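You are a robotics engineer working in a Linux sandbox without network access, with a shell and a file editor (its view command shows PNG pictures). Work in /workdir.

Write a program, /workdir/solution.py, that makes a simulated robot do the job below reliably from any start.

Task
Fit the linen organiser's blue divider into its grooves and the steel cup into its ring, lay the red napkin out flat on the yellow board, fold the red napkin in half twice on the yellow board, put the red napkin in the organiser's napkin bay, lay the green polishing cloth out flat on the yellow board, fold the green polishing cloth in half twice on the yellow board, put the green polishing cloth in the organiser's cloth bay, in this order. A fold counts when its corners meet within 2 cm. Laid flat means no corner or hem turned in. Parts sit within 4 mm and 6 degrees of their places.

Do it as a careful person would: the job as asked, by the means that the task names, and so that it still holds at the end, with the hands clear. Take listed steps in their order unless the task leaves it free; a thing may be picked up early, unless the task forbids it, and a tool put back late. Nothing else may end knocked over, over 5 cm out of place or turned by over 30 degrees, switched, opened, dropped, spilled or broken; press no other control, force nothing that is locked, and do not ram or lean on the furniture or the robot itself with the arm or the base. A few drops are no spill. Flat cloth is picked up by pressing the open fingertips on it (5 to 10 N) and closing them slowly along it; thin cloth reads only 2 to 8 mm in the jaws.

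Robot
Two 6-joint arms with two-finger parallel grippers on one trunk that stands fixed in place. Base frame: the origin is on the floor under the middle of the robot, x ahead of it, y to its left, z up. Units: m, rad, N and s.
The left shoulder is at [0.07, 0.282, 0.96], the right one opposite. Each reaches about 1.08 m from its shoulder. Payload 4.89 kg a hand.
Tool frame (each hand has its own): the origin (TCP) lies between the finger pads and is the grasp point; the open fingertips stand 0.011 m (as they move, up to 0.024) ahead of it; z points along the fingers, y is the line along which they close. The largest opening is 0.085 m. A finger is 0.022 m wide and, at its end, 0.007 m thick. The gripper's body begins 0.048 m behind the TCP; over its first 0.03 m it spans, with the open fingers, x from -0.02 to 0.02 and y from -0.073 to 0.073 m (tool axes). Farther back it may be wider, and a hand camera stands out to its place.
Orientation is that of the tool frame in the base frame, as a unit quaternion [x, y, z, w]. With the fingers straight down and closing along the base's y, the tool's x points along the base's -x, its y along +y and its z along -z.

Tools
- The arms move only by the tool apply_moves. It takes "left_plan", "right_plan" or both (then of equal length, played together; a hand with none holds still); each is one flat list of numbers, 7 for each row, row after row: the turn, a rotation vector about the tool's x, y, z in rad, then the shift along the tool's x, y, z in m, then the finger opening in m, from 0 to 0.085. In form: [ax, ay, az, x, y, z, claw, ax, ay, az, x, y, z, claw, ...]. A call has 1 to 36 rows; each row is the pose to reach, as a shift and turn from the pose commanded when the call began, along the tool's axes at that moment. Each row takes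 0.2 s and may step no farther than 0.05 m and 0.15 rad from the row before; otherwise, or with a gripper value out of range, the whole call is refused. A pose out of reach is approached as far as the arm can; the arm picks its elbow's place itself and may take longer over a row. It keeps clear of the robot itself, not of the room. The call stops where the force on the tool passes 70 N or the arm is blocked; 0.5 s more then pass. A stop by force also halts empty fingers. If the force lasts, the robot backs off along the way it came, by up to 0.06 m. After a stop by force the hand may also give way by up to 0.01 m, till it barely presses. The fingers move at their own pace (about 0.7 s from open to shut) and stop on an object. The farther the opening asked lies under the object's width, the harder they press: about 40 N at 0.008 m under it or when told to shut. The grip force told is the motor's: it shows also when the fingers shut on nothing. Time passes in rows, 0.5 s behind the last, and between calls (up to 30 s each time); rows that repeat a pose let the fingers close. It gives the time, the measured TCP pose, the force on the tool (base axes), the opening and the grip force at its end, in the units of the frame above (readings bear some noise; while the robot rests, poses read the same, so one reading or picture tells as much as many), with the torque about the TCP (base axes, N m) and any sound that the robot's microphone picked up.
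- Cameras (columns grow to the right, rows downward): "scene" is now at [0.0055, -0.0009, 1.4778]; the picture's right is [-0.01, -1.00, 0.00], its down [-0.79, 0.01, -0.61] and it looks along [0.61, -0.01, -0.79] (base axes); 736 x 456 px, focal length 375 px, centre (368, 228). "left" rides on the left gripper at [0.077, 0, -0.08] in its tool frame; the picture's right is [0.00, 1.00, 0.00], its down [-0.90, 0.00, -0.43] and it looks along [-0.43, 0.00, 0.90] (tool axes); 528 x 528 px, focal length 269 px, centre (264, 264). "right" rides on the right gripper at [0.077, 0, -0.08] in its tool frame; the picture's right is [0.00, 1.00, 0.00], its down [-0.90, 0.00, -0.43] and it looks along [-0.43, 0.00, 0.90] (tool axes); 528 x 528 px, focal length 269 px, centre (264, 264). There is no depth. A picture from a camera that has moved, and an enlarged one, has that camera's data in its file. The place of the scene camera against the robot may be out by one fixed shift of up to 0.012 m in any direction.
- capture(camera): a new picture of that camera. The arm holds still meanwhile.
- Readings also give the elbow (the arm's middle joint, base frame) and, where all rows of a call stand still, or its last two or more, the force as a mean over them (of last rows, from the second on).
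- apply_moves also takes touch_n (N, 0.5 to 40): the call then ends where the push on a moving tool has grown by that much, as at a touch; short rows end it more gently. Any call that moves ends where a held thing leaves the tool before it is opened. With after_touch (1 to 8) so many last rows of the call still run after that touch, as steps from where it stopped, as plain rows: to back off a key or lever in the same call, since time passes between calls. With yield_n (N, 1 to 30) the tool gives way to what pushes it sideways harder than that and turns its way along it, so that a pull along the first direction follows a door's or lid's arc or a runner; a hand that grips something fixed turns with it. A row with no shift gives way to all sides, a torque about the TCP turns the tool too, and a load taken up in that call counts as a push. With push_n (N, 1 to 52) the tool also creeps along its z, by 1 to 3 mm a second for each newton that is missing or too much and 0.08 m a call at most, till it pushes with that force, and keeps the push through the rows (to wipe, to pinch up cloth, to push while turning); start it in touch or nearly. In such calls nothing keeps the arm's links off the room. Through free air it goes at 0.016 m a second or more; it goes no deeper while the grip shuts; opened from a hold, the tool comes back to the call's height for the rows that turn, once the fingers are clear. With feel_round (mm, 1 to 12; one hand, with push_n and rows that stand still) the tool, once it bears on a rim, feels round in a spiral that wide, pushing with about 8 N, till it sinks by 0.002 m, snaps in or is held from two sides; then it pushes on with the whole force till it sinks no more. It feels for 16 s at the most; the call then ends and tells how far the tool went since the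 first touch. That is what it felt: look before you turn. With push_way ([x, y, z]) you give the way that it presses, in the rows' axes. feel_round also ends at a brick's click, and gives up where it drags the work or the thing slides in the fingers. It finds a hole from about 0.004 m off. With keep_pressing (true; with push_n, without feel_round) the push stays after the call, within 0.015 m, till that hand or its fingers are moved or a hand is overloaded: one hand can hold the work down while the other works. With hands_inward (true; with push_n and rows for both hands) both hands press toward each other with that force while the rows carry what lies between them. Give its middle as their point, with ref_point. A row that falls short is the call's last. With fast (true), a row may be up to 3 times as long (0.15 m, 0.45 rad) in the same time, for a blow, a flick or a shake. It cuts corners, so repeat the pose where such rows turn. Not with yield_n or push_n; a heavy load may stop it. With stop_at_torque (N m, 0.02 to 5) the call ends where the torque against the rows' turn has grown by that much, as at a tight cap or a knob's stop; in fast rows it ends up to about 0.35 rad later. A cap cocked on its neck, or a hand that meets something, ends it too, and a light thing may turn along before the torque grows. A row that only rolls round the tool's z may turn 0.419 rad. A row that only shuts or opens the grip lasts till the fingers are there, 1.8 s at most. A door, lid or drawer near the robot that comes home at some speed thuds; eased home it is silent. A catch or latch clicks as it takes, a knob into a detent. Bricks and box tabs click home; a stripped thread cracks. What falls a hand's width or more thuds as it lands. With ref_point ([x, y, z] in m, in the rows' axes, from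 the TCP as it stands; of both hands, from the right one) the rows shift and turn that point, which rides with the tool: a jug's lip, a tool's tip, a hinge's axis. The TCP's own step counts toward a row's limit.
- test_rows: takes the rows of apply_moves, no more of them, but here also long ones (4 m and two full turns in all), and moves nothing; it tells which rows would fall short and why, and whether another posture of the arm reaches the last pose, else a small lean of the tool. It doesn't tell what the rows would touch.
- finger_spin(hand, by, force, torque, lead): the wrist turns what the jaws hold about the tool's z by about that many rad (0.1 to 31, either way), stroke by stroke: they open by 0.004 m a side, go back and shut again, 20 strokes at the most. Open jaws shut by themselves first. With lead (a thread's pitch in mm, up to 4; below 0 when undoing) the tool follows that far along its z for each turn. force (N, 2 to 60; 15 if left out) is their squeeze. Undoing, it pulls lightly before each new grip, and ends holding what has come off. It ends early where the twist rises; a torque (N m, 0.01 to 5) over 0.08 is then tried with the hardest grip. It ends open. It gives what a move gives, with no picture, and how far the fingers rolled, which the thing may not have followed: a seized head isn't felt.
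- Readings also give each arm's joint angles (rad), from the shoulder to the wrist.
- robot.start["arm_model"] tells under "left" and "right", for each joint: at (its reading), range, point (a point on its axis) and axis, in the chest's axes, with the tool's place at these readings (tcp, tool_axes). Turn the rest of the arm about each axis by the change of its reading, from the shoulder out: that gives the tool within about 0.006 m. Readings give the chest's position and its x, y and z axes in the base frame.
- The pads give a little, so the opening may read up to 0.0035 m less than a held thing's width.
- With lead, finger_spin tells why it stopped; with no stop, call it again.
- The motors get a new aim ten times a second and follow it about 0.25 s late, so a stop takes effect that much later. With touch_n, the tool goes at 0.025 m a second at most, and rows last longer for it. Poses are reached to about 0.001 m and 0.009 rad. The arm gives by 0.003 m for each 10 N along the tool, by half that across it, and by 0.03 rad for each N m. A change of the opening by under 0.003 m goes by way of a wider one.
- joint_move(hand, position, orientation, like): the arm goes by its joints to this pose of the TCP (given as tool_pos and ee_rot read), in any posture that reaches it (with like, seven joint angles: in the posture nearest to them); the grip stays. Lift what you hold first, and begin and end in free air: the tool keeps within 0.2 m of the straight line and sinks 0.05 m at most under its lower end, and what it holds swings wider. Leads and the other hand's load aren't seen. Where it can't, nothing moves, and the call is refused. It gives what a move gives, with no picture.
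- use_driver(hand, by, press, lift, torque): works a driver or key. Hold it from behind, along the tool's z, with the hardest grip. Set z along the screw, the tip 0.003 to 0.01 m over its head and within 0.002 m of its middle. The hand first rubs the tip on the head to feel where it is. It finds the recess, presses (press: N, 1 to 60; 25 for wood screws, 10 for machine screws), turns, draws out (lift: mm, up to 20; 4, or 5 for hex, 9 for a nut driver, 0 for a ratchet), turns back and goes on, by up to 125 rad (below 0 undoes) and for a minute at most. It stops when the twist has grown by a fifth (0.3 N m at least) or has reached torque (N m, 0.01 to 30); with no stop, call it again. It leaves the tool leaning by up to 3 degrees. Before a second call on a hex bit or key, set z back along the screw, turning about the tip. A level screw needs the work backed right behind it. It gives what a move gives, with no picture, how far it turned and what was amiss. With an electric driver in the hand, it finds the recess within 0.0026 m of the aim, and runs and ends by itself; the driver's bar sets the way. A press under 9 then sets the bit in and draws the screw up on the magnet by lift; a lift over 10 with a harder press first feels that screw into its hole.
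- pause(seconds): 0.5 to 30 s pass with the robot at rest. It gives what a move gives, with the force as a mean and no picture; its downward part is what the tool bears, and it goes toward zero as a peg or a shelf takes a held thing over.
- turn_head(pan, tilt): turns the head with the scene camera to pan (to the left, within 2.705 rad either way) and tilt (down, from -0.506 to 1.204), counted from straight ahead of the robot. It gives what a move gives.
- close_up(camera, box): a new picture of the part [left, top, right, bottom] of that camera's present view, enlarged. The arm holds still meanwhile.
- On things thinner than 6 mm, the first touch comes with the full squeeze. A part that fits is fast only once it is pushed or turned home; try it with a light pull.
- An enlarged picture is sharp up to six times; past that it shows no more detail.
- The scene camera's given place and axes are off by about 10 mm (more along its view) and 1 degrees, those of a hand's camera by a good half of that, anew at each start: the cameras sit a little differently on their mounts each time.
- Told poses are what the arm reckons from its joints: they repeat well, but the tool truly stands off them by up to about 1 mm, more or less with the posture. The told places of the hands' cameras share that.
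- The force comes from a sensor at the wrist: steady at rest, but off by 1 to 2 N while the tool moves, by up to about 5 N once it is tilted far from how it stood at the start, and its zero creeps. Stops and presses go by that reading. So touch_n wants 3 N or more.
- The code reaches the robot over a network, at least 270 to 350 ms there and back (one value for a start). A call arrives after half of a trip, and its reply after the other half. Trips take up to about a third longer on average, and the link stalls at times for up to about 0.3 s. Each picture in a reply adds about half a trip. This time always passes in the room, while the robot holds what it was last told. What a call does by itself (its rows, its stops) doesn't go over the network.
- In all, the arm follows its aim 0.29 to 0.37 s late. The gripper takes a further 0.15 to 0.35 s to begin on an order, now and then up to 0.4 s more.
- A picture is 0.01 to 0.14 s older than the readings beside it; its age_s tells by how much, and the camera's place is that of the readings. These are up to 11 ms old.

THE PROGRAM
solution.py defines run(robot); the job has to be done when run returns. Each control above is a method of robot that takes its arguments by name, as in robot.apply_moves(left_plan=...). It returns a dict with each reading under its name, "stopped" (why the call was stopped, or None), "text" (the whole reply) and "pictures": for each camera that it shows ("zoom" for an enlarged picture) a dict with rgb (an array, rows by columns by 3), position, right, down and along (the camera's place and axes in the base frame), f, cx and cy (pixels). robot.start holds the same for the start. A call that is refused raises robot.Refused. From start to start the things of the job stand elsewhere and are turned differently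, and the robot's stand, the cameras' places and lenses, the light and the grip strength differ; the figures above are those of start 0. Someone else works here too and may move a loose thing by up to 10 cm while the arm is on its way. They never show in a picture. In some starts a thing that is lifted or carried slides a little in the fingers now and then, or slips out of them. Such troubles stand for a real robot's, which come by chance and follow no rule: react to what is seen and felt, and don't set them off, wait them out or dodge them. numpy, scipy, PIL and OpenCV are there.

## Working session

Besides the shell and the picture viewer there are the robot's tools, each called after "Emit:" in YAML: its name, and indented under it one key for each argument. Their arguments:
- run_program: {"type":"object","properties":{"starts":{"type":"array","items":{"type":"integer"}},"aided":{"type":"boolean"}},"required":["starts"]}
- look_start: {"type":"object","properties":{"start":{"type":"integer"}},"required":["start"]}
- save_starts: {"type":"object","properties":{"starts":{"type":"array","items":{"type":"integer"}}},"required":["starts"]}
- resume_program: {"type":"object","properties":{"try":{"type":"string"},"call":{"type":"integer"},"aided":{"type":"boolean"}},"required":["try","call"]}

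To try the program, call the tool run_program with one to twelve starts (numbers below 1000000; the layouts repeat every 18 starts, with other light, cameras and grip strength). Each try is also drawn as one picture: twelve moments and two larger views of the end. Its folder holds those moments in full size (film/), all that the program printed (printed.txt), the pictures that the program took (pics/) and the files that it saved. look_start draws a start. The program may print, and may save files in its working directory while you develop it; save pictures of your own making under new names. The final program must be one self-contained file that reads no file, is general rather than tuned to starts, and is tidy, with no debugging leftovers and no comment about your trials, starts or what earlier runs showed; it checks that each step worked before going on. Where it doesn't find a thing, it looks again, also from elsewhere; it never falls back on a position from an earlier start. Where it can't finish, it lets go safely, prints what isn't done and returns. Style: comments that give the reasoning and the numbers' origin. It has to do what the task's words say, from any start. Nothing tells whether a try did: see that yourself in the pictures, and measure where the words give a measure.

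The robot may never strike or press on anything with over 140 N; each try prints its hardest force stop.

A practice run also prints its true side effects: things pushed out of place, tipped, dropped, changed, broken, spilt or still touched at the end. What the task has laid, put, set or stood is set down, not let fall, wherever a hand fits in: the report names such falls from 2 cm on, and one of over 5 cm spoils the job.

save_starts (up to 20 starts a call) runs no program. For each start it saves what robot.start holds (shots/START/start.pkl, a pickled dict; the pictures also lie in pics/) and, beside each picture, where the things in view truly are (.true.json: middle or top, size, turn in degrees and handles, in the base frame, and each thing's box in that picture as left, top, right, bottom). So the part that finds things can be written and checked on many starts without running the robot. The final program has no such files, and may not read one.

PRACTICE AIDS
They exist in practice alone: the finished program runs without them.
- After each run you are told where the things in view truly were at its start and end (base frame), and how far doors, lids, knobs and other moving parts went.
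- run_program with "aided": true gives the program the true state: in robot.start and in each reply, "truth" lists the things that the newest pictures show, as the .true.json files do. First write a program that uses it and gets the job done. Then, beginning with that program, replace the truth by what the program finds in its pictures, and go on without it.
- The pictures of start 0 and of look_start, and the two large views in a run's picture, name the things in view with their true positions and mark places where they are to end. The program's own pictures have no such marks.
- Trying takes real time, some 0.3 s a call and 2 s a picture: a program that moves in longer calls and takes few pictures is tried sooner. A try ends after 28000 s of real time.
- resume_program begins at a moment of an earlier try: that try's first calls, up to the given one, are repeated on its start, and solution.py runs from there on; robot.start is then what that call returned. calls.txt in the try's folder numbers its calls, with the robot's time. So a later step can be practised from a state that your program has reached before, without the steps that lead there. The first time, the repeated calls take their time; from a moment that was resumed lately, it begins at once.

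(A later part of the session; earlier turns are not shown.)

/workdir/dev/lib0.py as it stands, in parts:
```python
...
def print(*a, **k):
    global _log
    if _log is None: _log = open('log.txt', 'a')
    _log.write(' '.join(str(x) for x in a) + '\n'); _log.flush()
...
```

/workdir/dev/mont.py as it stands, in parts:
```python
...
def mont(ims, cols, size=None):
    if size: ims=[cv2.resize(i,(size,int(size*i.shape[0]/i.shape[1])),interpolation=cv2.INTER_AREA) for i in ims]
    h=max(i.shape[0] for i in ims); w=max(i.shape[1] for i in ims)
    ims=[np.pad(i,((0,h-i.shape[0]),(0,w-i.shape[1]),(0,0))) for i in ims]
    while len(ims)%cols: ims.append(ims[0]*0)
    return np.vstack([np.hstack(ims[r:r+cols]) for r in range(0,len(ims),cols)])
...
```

```bash
cd /workdir; cat dev/e7.py; cat dev/last.sh; cat dev/mont.py; ls runs/008*; cat shots/11/*.true.json 2>/dev/null | head -c 100; ls shots/11 shots/11/pics
```

```text
def run(robot):
    b = Bot(robot); V = variant()
    B, u, v, o = board_frame(b)
    c = layout(b, RED, mode=1 if V == 1 else 0)
    if V != 2:
        ins = lambda i: B(*(c[i] + unit(c.mean(0) - c[i]) * .022)[:2], 0)
        if V == 1:
            press(b, {'right': (ins(1), head(u)), 'left': (ins(3), head(u))}, ZB, 5, {'right': unit(u - v) * .014, 'left': unit(v - u) * .014})
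        press(b, {'right': (ins(1), head(u)), 'left': (ins(2), head(u, .2))}, ZB, 5, {'right': -v * .014, 'left': v * .014})
        c = view(b, 'a2_smooth', RED)
    mR = (c[0] + c[1]) / 2; mL = (c[2] + c[3]) / 2; d = unit((mL - mR) * [1, 1, 0])
    PR = B(*(mR + d * .015)[:2], 0); PL = B(*(mL - d * .015)[:2], 0); w = unit(PL - PR); n = np.cross(w, UP)
    c = fold(b, RED, PR, PL, n, .125, .045, 0, ZB, 'b', -.045 - (mR + mL)[0] / 2)
    m = c.mean(0); P = B(m[0], m[1], 0)
    if V == 0:
        for x in (.105, .08):
            press(b, {'right': (P - n * .113 - w * x, head(w)), 'left': (P - n * .113 + w * x, head(-w))}, ZB, 20, hold=8)
        b.go({'left': (B(-.1, .25, .9), None, None)})
        for x in (.03, 0, -.03): press(b, {'right': (P - n * .113 - w * x, head(w))}, ZB, 20, hold=8)
        c = view(b, 'b4_iron', RED)
        m = c.mean(0); P = B(m[0], m[1], 0)
    if V < 3:
        c = fold(b, RED, P - n * .015, P - n * .105, w, .125, .085 if V == 2 else .065, .25, ZB + .001, 'c', -.04 - m[1])
    else:
        pinch(b, {'right': (P - n * .06, head(n))}, ZB + .001, .085)
        laydown(b, RED, ['right'], w, .125 - .04, -.04 - m[1], 'c')
#!/bin/bash
# usage: last.sh N cols size glob [grep]
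cd /workdir; date
fs=""
for d in $(ls -d runs/* | tail -$1); do echo == $d; cat $d/log.txt | grep -E "${5:-.}" | cut -c1-220; tail -5 $d/printed.txt; fs="$fs $(ls $d/${4:-my_*}.png)"; done
python3 dev/mont.py $2 $3 $fs
import sys, cv2, numpy as np
def mont(ims, cols, size=None):
    if size: ims=[cv2.resize(i,(size,int(size*i.shape[0]/i.shape[1])),interpolation=cv2.INTER_AREA) for i in ims]
    h=max(i.shape[0] for i in ims); w=max(i.shape[1] for i in ims)
    ims=[np.pad(i,((0,h-i.shape[0]),(0,w-i.shape[1]),(0,0))) for i in ims]
    while len(ims)%cols: ims.append(ims[0]*0)
    return np.vstack([np.hstack(ims[r:r+cols]) for r in range(0,len(ims),cols)])
if __name__=='__main__':
    cols=int(sys.argv[1]); size=int(sys.argv[2]); ims=[]
    for f in sys.argv[3:]:
        i=cv2.imread(f); 
        if size: i=cv2.resize(i,(size,int(size*i.shape[0]/i.shape[1])),interpolation=cv2.INTER_AREA)
        if size and i.shape[0]==i.shape[1] and len(set(cv2.imread(g).shape for g in sys.argv[3:]))>1: i=cv2.resize(i,(int(size*.62),)*2,interpolation=cv2.INTER_AREA)
        cv2.putText(i,f.split('/')[-1][:-4],(3,14),0,.5,(255,0,255),1); ims.append(i)
    cv2.imwrite('/tmp/m.png',mont(ims,cols))
runs/008_start11:
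calls.txt
film
film.png
log.txt
my_a1_laid.pkl
my_a1_laid.png
my_a1_laid_h.pkl
my_a1_laid_h.png
my_a2_smooth.pkl
my_a2_smooth.png
my_a2_smooth_h.pkl
my_a2_smooth_h.png
my_b1_up.pkl
my_b1_up.png
my_b3_free.pkl
my_b3_free.png
my_b3_free_h.pkl
my_b3_free_h.png
my_b4_iron.pkl
my_b4_iron.png
my_b4_iron_h.pkl
my_b4_iron_h.png
my_c1_up.pkl
my_c1_up.png
my_c3_free.pkl
my_c3_free.png
my_c3_free_h.pkl
my_c3_free_h.png
pics
printed.txt
solution.py

runs/008_start29:
calls.txt
film
film.png
log.txt
my_a1_laid.pkl
my_a1_laid.png
my_a1_laid_h.pkl
my_a1_laid_h.png
my_a2_smooth.pkl
my_a2_smooth.png
my_a2_smooth_h.pkl
my_a2_smooth_h.png
my_b1_up.pkl
my_b1_up.png
my_b3_free.pkl
my_b3_free.png
my_b3_free_h.pkl
my_b3_free_h.png
my_c1_up.pkl
my_c1_up.png
my_c3_free.pkl
my_c3_free.png
my_c3_free_h.pkl
my_c3_free_h.png
pics
printed.txt
solution.py

runs/008_start47:
calls.txt
film
film.png
log.txt
my_a1_laid.pkl
my_a1_laid.png
my_a1_laid_h.pkl
my_a1_laid_h.png
my_b1_up.pkl
my_b1_up.png
my_b3_free.pkl
my_b3_free.png
my_b3_free_h.pkl
my_b3_free_h.png
my_c1_up.pkl
my_c1_up.png
my_c3_free.pkl
my_c3_free.png
my_c3_free_h.pkl
my_c3_free_h.png
pics
printed.txt
solution.py

runs/008_start65:
calls.txt
film
film.png
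log.txt
my_a1_laid.pkl
my_a1_laid.png
my_a1_laid_h.pkl
my_a1_laid_h.png
my_a2_smooth.pkl
my_a2_smooth.png
my_a2_smooth_h.pkl
my_a2_smooth_h.png
my_b1_up.pkl
my_b1_up.png
my_b3_free.pkl
my_b3_free.png
my_b3_free_h.pkl
my_b3_free_h.png
my_c1_up.pkl
my_c1_up.png
my_c3_free.pkl
my_c3_free.png
my_c3_free_h.pkl
my_c3_free_h.png
pics
printed.txt
solution.py
shots/11:
pics
start.pkl

shots/11/pics:
000_left.json
000_left.png
000_left.true.json
000_right.json
000_right.png
000_right.true.json
000_scene.json
000_scene.png
000_scene.true.json
```

View /workdir/start0/pics/000_scene.png

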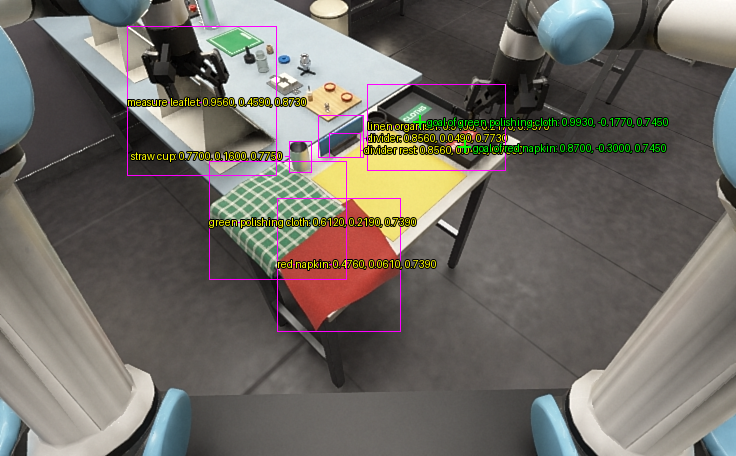

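```bash
cd /workdir; python3 -c "
import cv2,numpy as np
ims=[]
for i in range(18):
    im=cv2.imread(f'shots/{i}/pics/000_scene.png')
    im=im[20:280,180:600]
    cv2.putText(im,str(i),(3,20),0,.7,(255,0,255),2)
    ims.append(im)
import sys; sys.path.insert(0,'dev')
from mont import mont
cv2.imwrite('/tmp/m.png',mont(ims,4))
"; cat shots/11/pics/000_scene.true.json | python3 -c "
import json,sys
d=json.load(sys.stdin)
for t in (d['things'] if isinstance(d,dict) else d): print(json.dumps(t))
print([k for k in d] if isinstance(d,dict) else '')
"
```

```text
{"name": "divider", "centre": [0.793, -0.017, 0.773], "size": [0.165, 0.005, 0.055], "yaw": -44.0, "tilt": 0, "foot_top_z": [0.746, 0.801], "box": [347, 130, 384, 171]}
{"name": "straw cup", "centre": [0.706, 0.089, 0.775], "size": [0.05, 0.05, 0.07], "yaw": 134.0, "tilt": 0, "foot_top_z": [0.74, 0.81], "box": [322, 156, 341, 185]}
{"name": "red napkin", "centre": [0.441, -0.019, 0.741], "corners": [[0.426, -0.196, 0.739], [0.615, -0.029, 0.745], [0.447, 0.156, 0.741], [0.259, -0.011, 0.741]], "top_z": 0.746, "own_corners": [[0.259, -0.011, 0.741], [0.426, -0.196, 0.739], [0.615, -0.029, 0.745], [0.447, 0.156, 0.741]], "lies_open": 1.0, "box": [317, 200, 441, 320]}
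{"name": "yellow board", "top": [0.651, -0.151, 0.744], "size": [0.304, 0.294], "yaw": -45.0}
{"name": "organiser's napkin bay", "top": [0.799, -0.371, 0.745], "size": [0.166, 0.166], "yaw": -45.0}
{"name": "green polishing cloth", "centre": [0.555, 0.155, 0.74], "corners": [[0.534, -0.028, 0.742], [0.734, 0.139, 0.741], [0.565, 0.329, 0.718], [0.375, 0.159, 0.711]], "top_z": 0.748, "own_corners": [[0.375, 0.159, 0.711], [0.534, -0.028, 0.742], [0.734, 0.139, 0.741], [0.565, 0.329, 0.718]], "lies_open": 1.0, "box": [248, 173, 374, 283]}
{"name": "organiser's cloth bay", "top": [0.922, -0.247, 0.745], "size": [0.166, 0.166], "yaw": -45.0}
{"name": "divider rest", "centre": [0.793, -0.017, 0.75], "size": [0.1, 0.044, 0.02], "yaw": -44.0, "tilt": 0, "foot_top_z": [0.74, 0.76], "box": [356, 147, 382, 170]}
['time_s', 'things']
```

View /tmp/m.png

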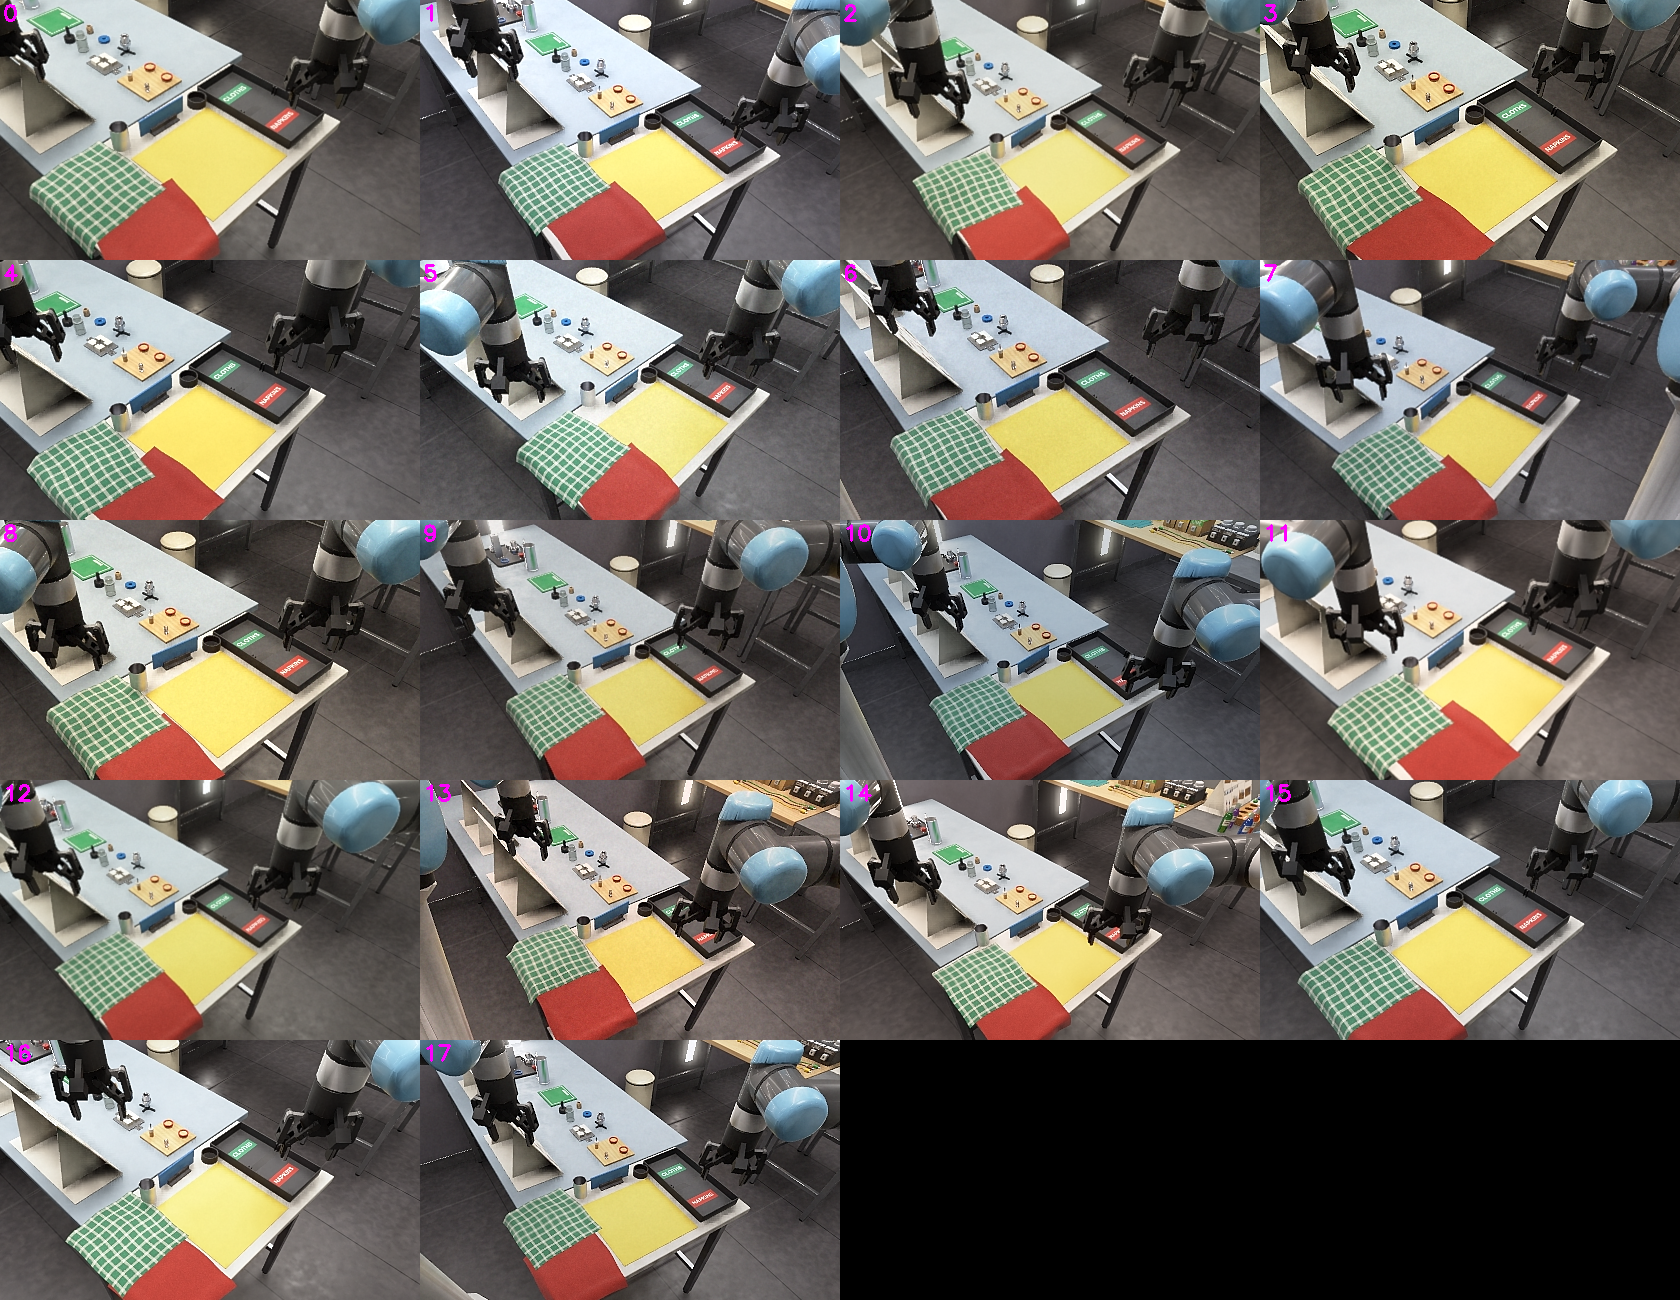

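```bash
cd /workdir; ls runs/007_start11 runs/006_start13 runs/005_start13 | grep png | tr '\n' ' '; python3 dev/mont.py 4 500 runs/008_start29/my_a1_laid_h.png runs/008_start29/my_b3_free_h.png runs/008_start11/my_a1_laid_h.png runs/008_start11/my_b3_free_h.png runs/008_start11/my_b4_iron_h.png runs/008_start11/my_c3_free_h.png runs/008_start65/my_b3_free_h.png runs/008_start65/my_c3_free_h.png; which gcc cc g++ clang
```

```text
film.png my_a_laid.png my_b_pinch.png my_c_up.png my_d_down.png my_e_fold1.png my_e_fold1_h.png my_f_pinch.png my_g_up.png my_h_down.png my_i_fold2.png my_i_fold2_h.png film.png my_a0_pinch.png my_a1_laid.png my_b0_pinch.png my_b1_up.png my_b2_down.png my_b3_free.png my_c0_pinch.png my_c1_up.png my_c2_down.png my_c3_free.png my_d_end.png my_d_end_h.png film.png my_0a.png my_0b.png my_0c.png my_1a.png my_1b.png my_1c.png my_2a.png my_2b.png my_2c.png my_3a.png my_3b.png my_3c.png my_4a.png my_4b.png my_4c.png which: no gcc in (/usr/local/sbin:/usr/local/bin:/usr/sbin:/usr/bin:/sbin:/bin)
which: no cc in (/usr/local/sbin:/usr/local/bin:/usr/sbin:/usr/bin:/sbin:/bin)
which: no g++ in (/usr/local/sbin:/usr/local/bin:/usr/sbin:/usr/bin:/sbin:/bin)
which: no clang in (/usr/local/sbin:/usr/local/bin:/usr/sbin:/usr/bin:/sbin:/bin)
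```

View /tmp/m.png

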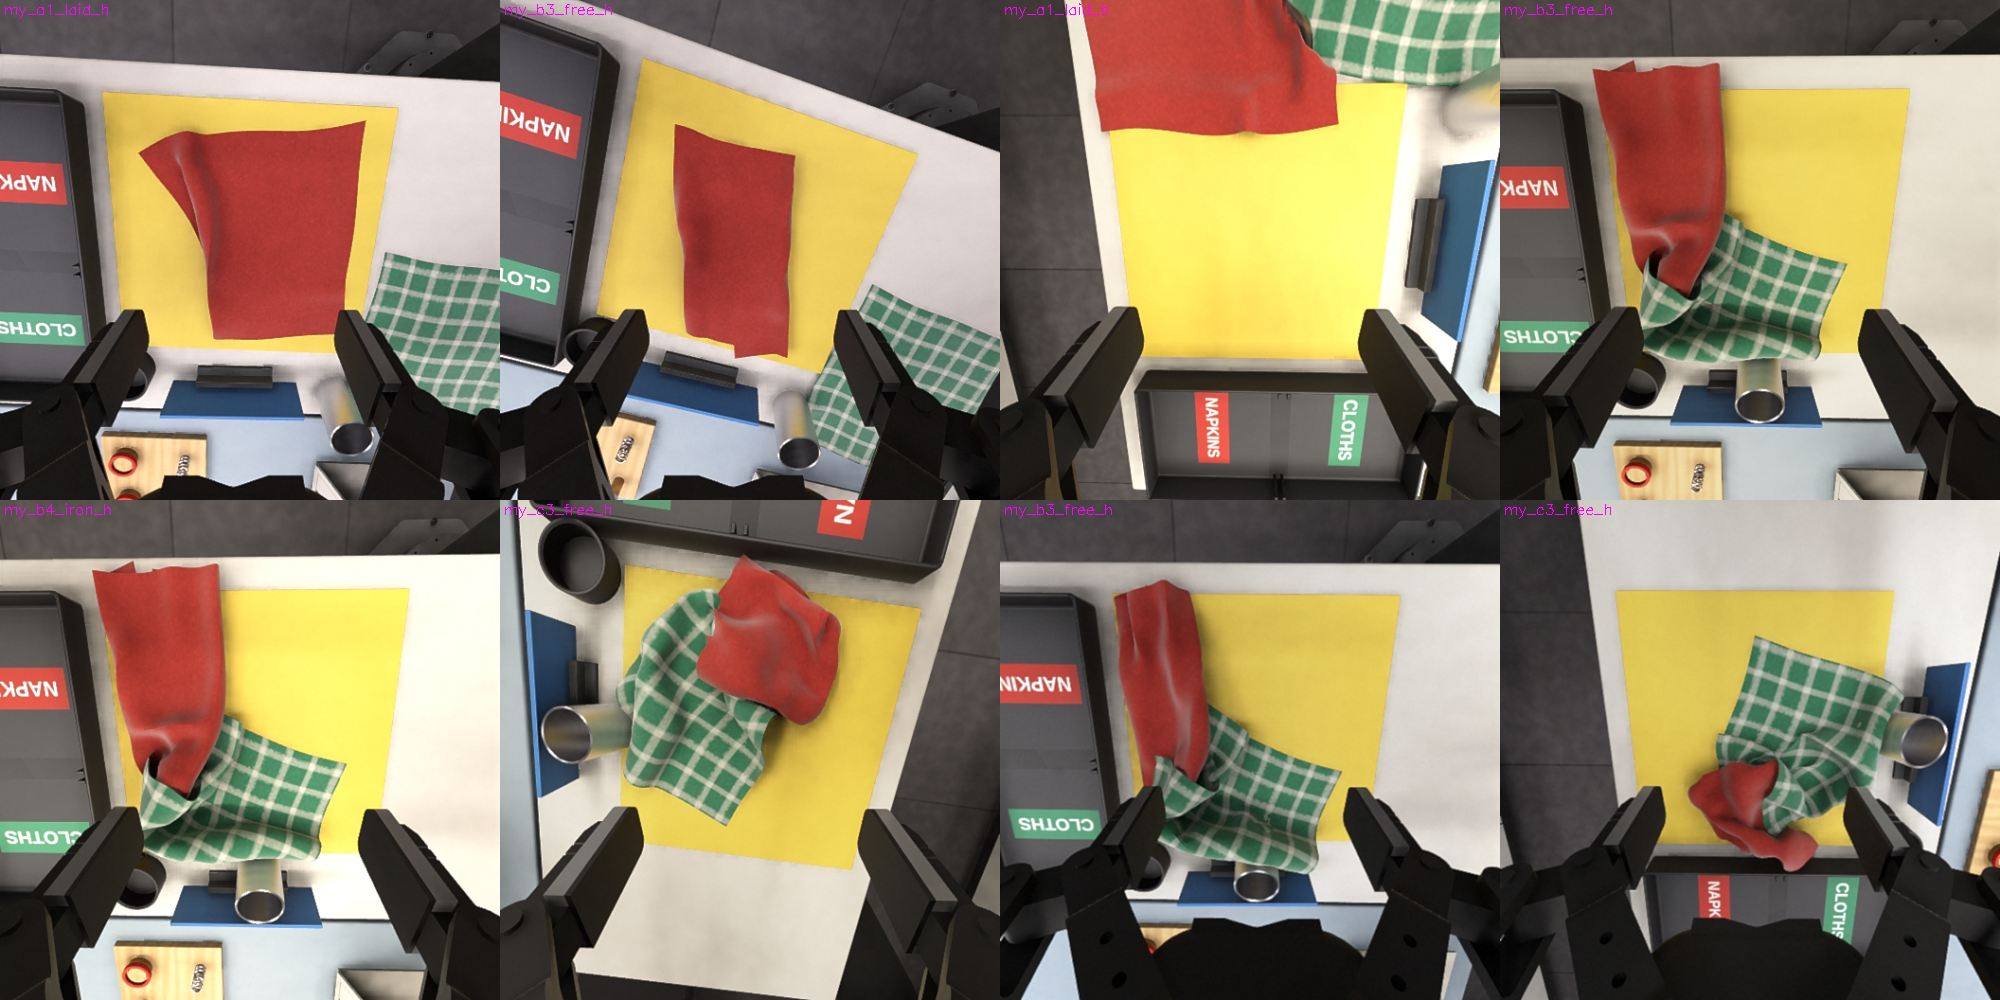

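```bash
cd /workdir; cat > dev/tab.py <<'E'
import json,numpy as np
for i in range(18):
    T={}
    for c in ('scene','left','right'):
        for t in json.load(open(f'shots/{i}/pics/000_{c}.true.json'))['things']: T[t['name']]=t
    b=T['yellow board']; a=np.radians(b['yaw']); u=np.array([np.cos(a),np.sin(a)]); v=np.array([-np.sin(a),np.cos(a)]); o=np.array(b['top'][:2])
    f=lambda p:'%4d,%4d,%3d'%(1000*(np.array(p[:2])-o)@u,1000*(np.array(p[:2])-o)@v,1000*p[2]-741)
    print('%2d'%i,o,'R',*[f(p)+'|' for p in T['red napkin']['own_corners']],'G',*[f(p)+'|' for p in T['green polishing cloth']['own_corners']])
E
python3 dev/tab.py; python3 -c "
import cv2,numpy as np,json,sys
sys.path.insert(0,'dev')
from mont import mont
ims=[]
for i in range(18):
    im=cv2.imread(f'shots/{i}/pics/000_scene.png'); c=json.load(open(f'shots/{i}/pics/000_scene.json'))
    T={t['name']:t for t in json.load(open(f'shots/{i}/pics/000_scene.true.json'))['things']}
    o=np.array(T['yellow board']['top']); u=np.array([.7071,-.7071,0]); v=np.array([.7071,.7071,0])
    U,V=np.meshgrid(np.arange(-.45,-.05,.0015),np.arange(.33,-.25,-.0015))
    P=o+U[...,None]*u+V[...,None]*v-np.array(c['position'])
    z=P@c['along']; x=c['cx']+c['f']*(P@c['right'])/z; y=c['cy']+c['f']*(P@c['down'])/z
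    r=cv2.remap(im,x.astype('f'),y.astype('f'),cv2.INTER_CUBIC); cv2.putText(r,str(i),(3,20),0,.7,(255,0,255),2); ims.append(r)
cv2.imwrite('/tmp/m.png',mont(ims,6))
"
```

```text
 0 [ 0.721 -0.081] R -418,-171,-24| -185,-200,-43| -125,  16,  6| -368,  72,  0| G -406,  -4,-26| -159,   4,  4| -166, 266,  0| -405, 257,-32|
 1 [ 0.721 -0.01 ] R -365,-198,-40| -116,-193,-32| -124,  36,  4| -373,  26,  0| G -405,   0, -7| -147,  21,  6| -163, 283,  0| -408, 262,-30|
 2 [ 0.686 -0.045] R -403,-200,-14| -156,-198,-39| -134,  26,  7| -381,  46,  0| G -411,  19,-43| -182, -21,  0| -137, 236,  0| -393, 276, -9|
 3 [ 0.651 -0.01 ] R -357,-208,-32| -111,-183, -1| -149,  66,  5| -394,  25, -1| G -407,  19,-34| -169,  25,  1| -171, 287,  0| -406, 280,-38|
 4 [ 0.651 -0.081] R -372,-184,  0| -123,-183, -1| -120,  68,  4| -369,  67,  0| G -406,  33,-51| -188,  -5,  0| -146, 253,  0| -398, 284,-23|
 5 [ 0.686 -0.187] R -410,-197,-11| -164,-193,-47| -132,  20,  7| -379,  48,  0| G -405, -19, -8| -149,   6,  6| -171, 267,  0| -410, 242,-33|
 6 [0.651 0.061] R -379,-202,-35| -130,-197,-24| -143,  43,  7| -391,  28, -1| G -409,  16,-30| -167,  13,  2| -160, 276,  0| -406, 279,-26|
 7 [ 0.686 -0.187] R -418,-175,-30| -187,-204,-36| -136,  23,  8| -381,  71,  0| G -417,  31,-34| -176,   0,  1| -139, 259,  0| -392, 284,-24|
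 8 [ 0.757 -0.045] R -410,-178,-24| -171,-192, -2| -154,  59,  0| -398,  72,-12| G -415,  14,-25| -167,  12,  1| -161, 274,  0| -404, 275,-31|
 9 [ 0.721 -0.01 ] R -412,-194, -8| -165,-200,-20| -149,  43,  5| -395,  56, -5| G -412,  -7,-11| -156,  13,  4| -173, 274,  0| -408, 253,-38|
10 [0.721 0.061] R -360,-200,-42| -114,-192, -9| -146,  55,  6| -392,  21, -1| G -409,  -7, -7| -151,   1,  5| -156, 264,  0| -411, 254,-17|
11 [ 0.651 -0.151] R -376,-178,  0| -127,-190, -2| -111,  60,  4| -361,  72,  0| G -414,  24,-30| -169,   4,  1| -146, 263,  0| -400, 278,-23|
12 [ 0.651 -0.01 ] R -415,-193, -6| -168,-198,-42| -133,  23,  7| -380,  55,  0| G -392,  14,  1| -132,  12,  8| -126, 275,  0| -386, 276, -5|
13 [0.686 0.025] R -416,-198, -7| -168,-200,-31| -148,  33,  5| -395,  51, -3| G -419,  26,-20| -166,  18,  1| -156, 281,  0| -403, 274,-36|
14 [ 0.721 -0.081] R -406,-194,-31| -159,-195,-43| -142,  25,  6| -391,  40, -1| G -411, -15, -3| -153, -38,  5| -126, 222,  0| -385, 246,  0|
15 [ 0.651 -0.01 ] R -413,-204,-36| -165,-196,-33| -168,  33,  0| -408,  27,-22| G -417,  -7,-26| -169, -16,  1| -157, 245,  0| -410, 254,-19|
16 [ 0.615 -0.116] R -412,-203, -8| -164,-199,-10| -164,  49,  0| -410,  47,-11| G -405, -12, -2| -146,   0,  6| -152, 261,  0| -409, 251,-11|
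17 [0.651 0.061] R -406,-202,-29| -173,-200,-23| -163,  41,  0| -410,  48, -9| G -392, -17,  1| -134,  15,  6| -164, 276,  0| -411, 243,-24|
```

View /tmp/m.png

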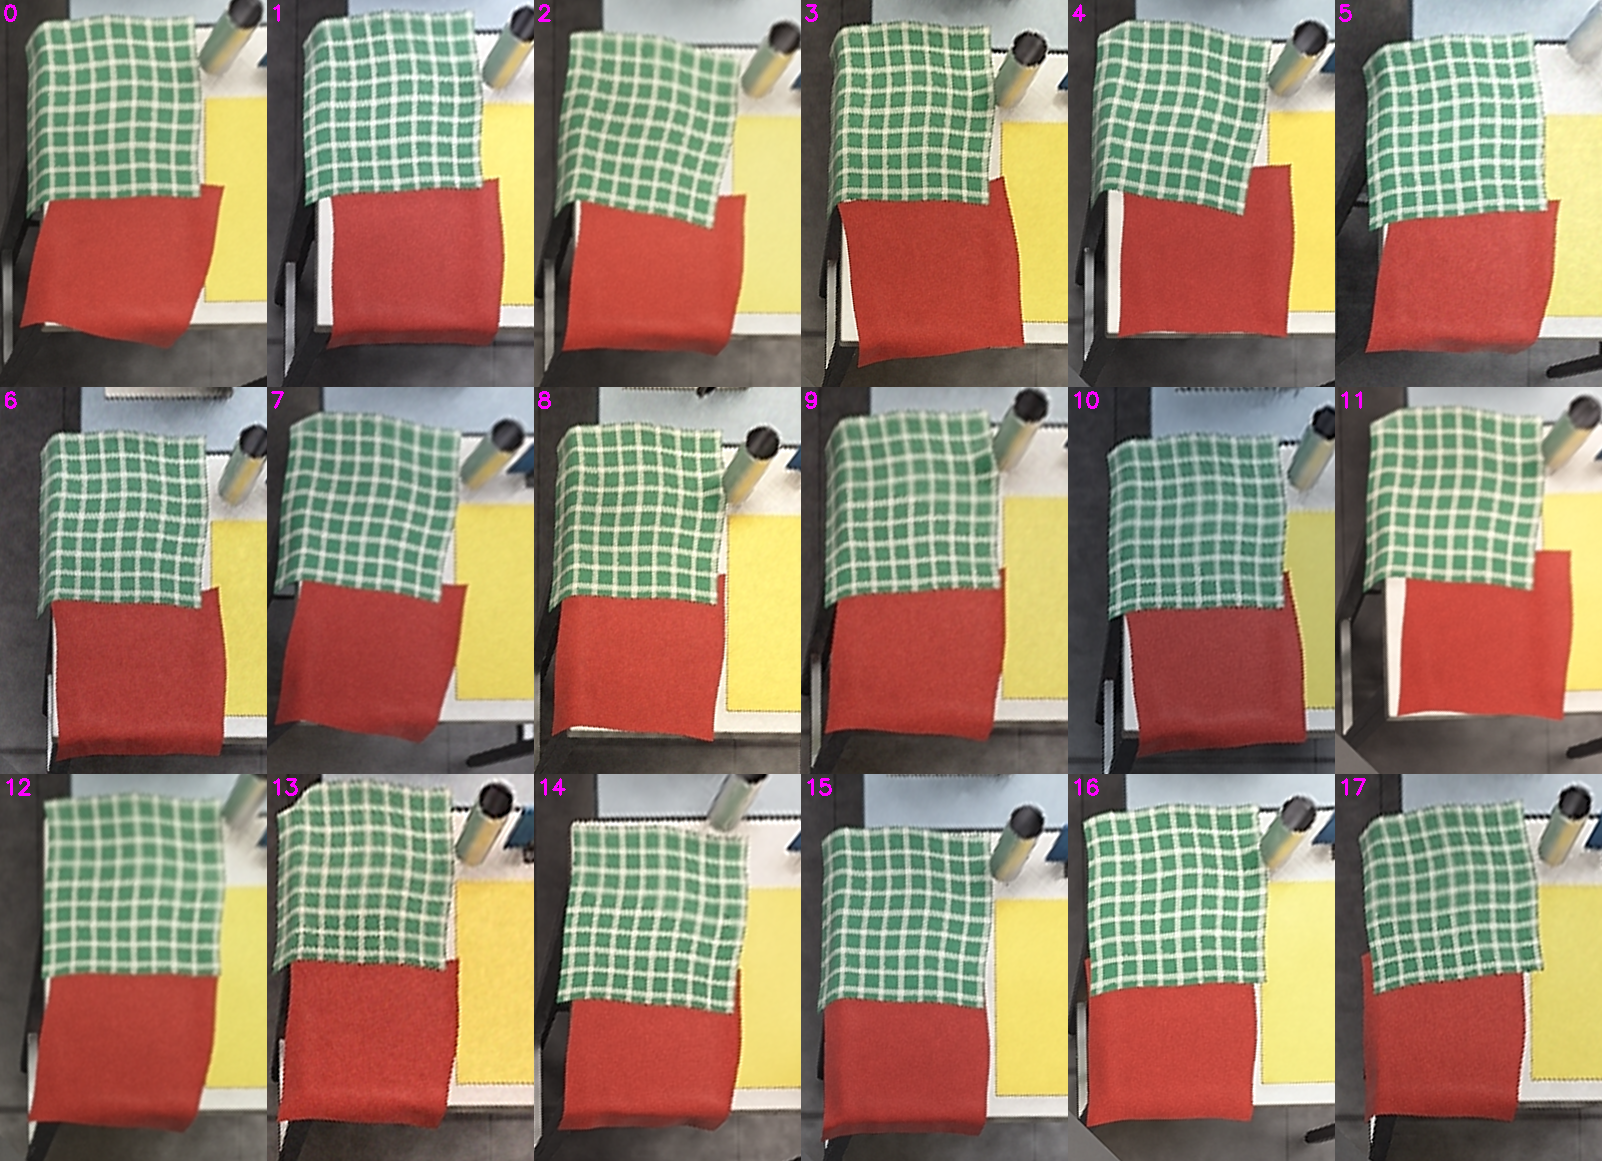

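```bash
cd /workdir
head -c 2500 runs/006_start13/calls.txt | cut -c1-150; head -30 runs/006_start13/log.txt | cut -c1-200; head -12 runs/006_start14/log.txt | cut -c1-200; python3 dev/mont.py 4 500 runs/006_start13/my_{a1_laid,b1_up,b3_free,c0_pinch,c1_up,c3_free}.png runs/006_start14/my_{a0_pinch,a1_laid}.png
```

```text
1 4.3 s apply_moves
2 6.1 s apply_moves
3 7.7 s apply_moves
4 19.1 s apply_moves
5 19.5 s close_up
6 21.2 s apply_moves
7 25.6 s apply_moves
8 26.8 s apply_moves
9 30.6 s apply_moves
10 32.1 s apply_moves
11 32.5 s close_up
12 34.3 s apply_moves
13 35.9 s apply_moves
14 37.5 s apply_moves
15 47.1 s apply_moves
16 47.5 s close_up
17 51.5 s apply_moves
18 51.9 s close_up
19 57.5 s apply_moves
20 57.8 s close_up
21 62.3 s apply_moves
22 62.6 s close_up
23 66.5 s apply_moves
24 68.0 s apply_moves
25 69.6 s apply_moves
26 78.8 s apply_moves
27 79.2 s close_up
28 83.3 s apply_moves
29 83.6 s close_up
30 89.2 s apply_moves
31 89.6 s close_up
32 94.0 s apply_moves
33 94.3 s close_up
34 96.7 s apply_moves
35 97.1 s close_up
36 97.7 s capture
 red -416,-199,-11 -168,-201,-35 -148,34,1 -395,52,-7 top 1 open 1.0
 gre -419,26,-24 -167,18,-3 -157,281,-4 -403,274,-40 top -1 open 1.0
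pinched t=19  r: z=0.7668 F=[0, 2, 7] gap=2.8 gf=8 l: z=0.7691 F=[-2, 0, 8] gap=2.0 gf=22
a0_pinch red -387,-202,-33 -177,-207,-15 -159,8,10 -381,35,-4 top 13 open 0.87
dragged t=26  l: z=0.7832 F=[0, 0, 0] gap=1.7 gf=22 r: z=0.7817 F=[0, 0, -1] gap=2.0 gf=5
unpinched t=31  r: z=0.7679 F=[-2, 1, 4] gap=40.9 gf=0 l: z=0.7690 F=[0, 0, 5] gap=40.3 gf=0
a1_laid red -86,-142,0 157,-109,1 149,118,5 -98,110,0 top 12 open 1.0
 red -86,-142,0 157,-109,1 149,118,5 -98,110,0 top 12 open 1.0
pinched t=47  r: z=0.7693 F=[1, 0, 7] gap=2.0 gf=5 l: z=0.7693 F=[-1, -1, 8] gap=2.5 gf=5
b0_pinch red -71,-141,0 138,-115,4 132,124,6 -82,112,0 top 12 open 0.89
      gaps 01 23 | 03 12 | 02 13: 210 215 | 253 239 | 334 316
up t=52  l: z=0.8905 F=[-1, -1, 0] gap=2.5 gf=5 r: z=0.8905 F=[1, 1, -1] gap=2.0 gf=4
b1_up red 126,-130,13 134,-111,15 147,123,20 107,122,19 top 135 open 0.14
      gaps 01 23 | 03 12 | 02 13: 21 40 | 252 234 | 254 234
down t=58  l: z=0.7767 F=[1, 1, 2] gap=2.0 gf=6 r: z=0.7778 F=[0, 0, 0] gap=2.5 gf=5
b2_down red 51,-133,0 52,-118,6 40,120,6 39,120,0 top 23 open 0.48
      gaps 01 23 | 03 12 | 02 13: 16 6 | 253 239 | 253 238
b3_free red 51,-133,0 52,-118,5 40,118,7 39,118,0 top 14 open 0.49
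      gaps 01 23 | 03 12 | 02 13: 16 7 | 251 236 | 251 237
pinched t=79  r: z=0.7707 F=[0, 0, 8] gap=4.5 gf=5 l: z=0.7703 F=[1, 1, 8] gap=7.3 gf=10
c0_pinch red 69,-109,0 63,-100,6 40,103,6 35,105,0 top 23 open 0.43
      gaps 01 23 | 03 12 | 02 13: 13 8 | 216 203 | 213 206
up t=83  l: z=0.8896 F=[0, 0, 0] gap=1.7 gf=22 r: z=0.8883 F=[0, -1, 0] gap=2.0 gf=21
c1_up red 6,52,0 43,110,15 14,124,25 -34,116,0 top 140 open 0.18
      gaps 01 23 | 03 12 | 02 13: 70 55 | 76 34 | 77 79
down t=89  l: z=0.7789 F=[2, 2, 1] gap=1.7 gf=22 r: z=0.7788 F=[-1, -1, -1] gap=2.0 gf=22
c2_down red 24,45,0 52,45,0 12,36,16 -59,75,0 top 38 open 0.32
      gaps 01 23 | 03 12 | 02 13: 28 83 | 89 44 | 22 115
c3_free red 24,45,0 52,45,0 11,35,16 -59,74,0 top 35 open 0.33
      gaps 01 23 | 03 12 | 02 13: 28 82 | 88 44 | 23 114
 red -407,-194,-35 -160,-195,-47 -143,25,2 -391,40,-5 top 2 open 0.98
 gre -412,-16,-7 -153,-39,1 -127,223,-4 -385,247,-4 top 2 open 1.0
pinched t=20  r: z=0.7670 F=[1, 1, 2] gap=1.5 gf=41 l: z=0.7664 F=[-2, 0, 8] gap=0.0 gf=34
a0_pinch red -383,-190,-53 -165,-210,-19 -136,18,3 -384,22,-5 top 5 open 0.88
dragged t=27  l: z=0.7826 F=[-1, 0, 0] gap=0.0 gf=34 r: z=0.7834 F=[0, 1, 2] gap=1.5 gf=41
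unpinched t=31  r: z=0.7718 F=[0, 1, 2] gap=9.6 gf=0 l: z=0.7701 F=[0, -1, 6] gap=9.9 gf=0
a1_laid red 33,-189,-103 132,-90,7 -45,54,1 -182,-152,-4 top 21 open 0.83
 red 33,-189,-103 132,-90,7 -45,54,1 -182,-152,-4 top 21 open 0.83
pinched t=45  r: z=0.7699 F=[0, 0, 8] gap=1.5 gf=40 l: z=0.7692 F=[-1, -1, 7] gap=1.5 gf=40
b0_pinch red 54,-195,-78 132,-98,13 -55,45,1 -169,-142,-4 top 18 open 0.77
      gaps 01 23 | 03 12 | 02 13: 154 219 | 241 235 | 275 304
up t=50  l: z=0.8892 F=[0, -2, 0] gap=1.5 gf=41 r: z=0.8907 F=[0, 1, -1] gap=1.5 gf=41
```

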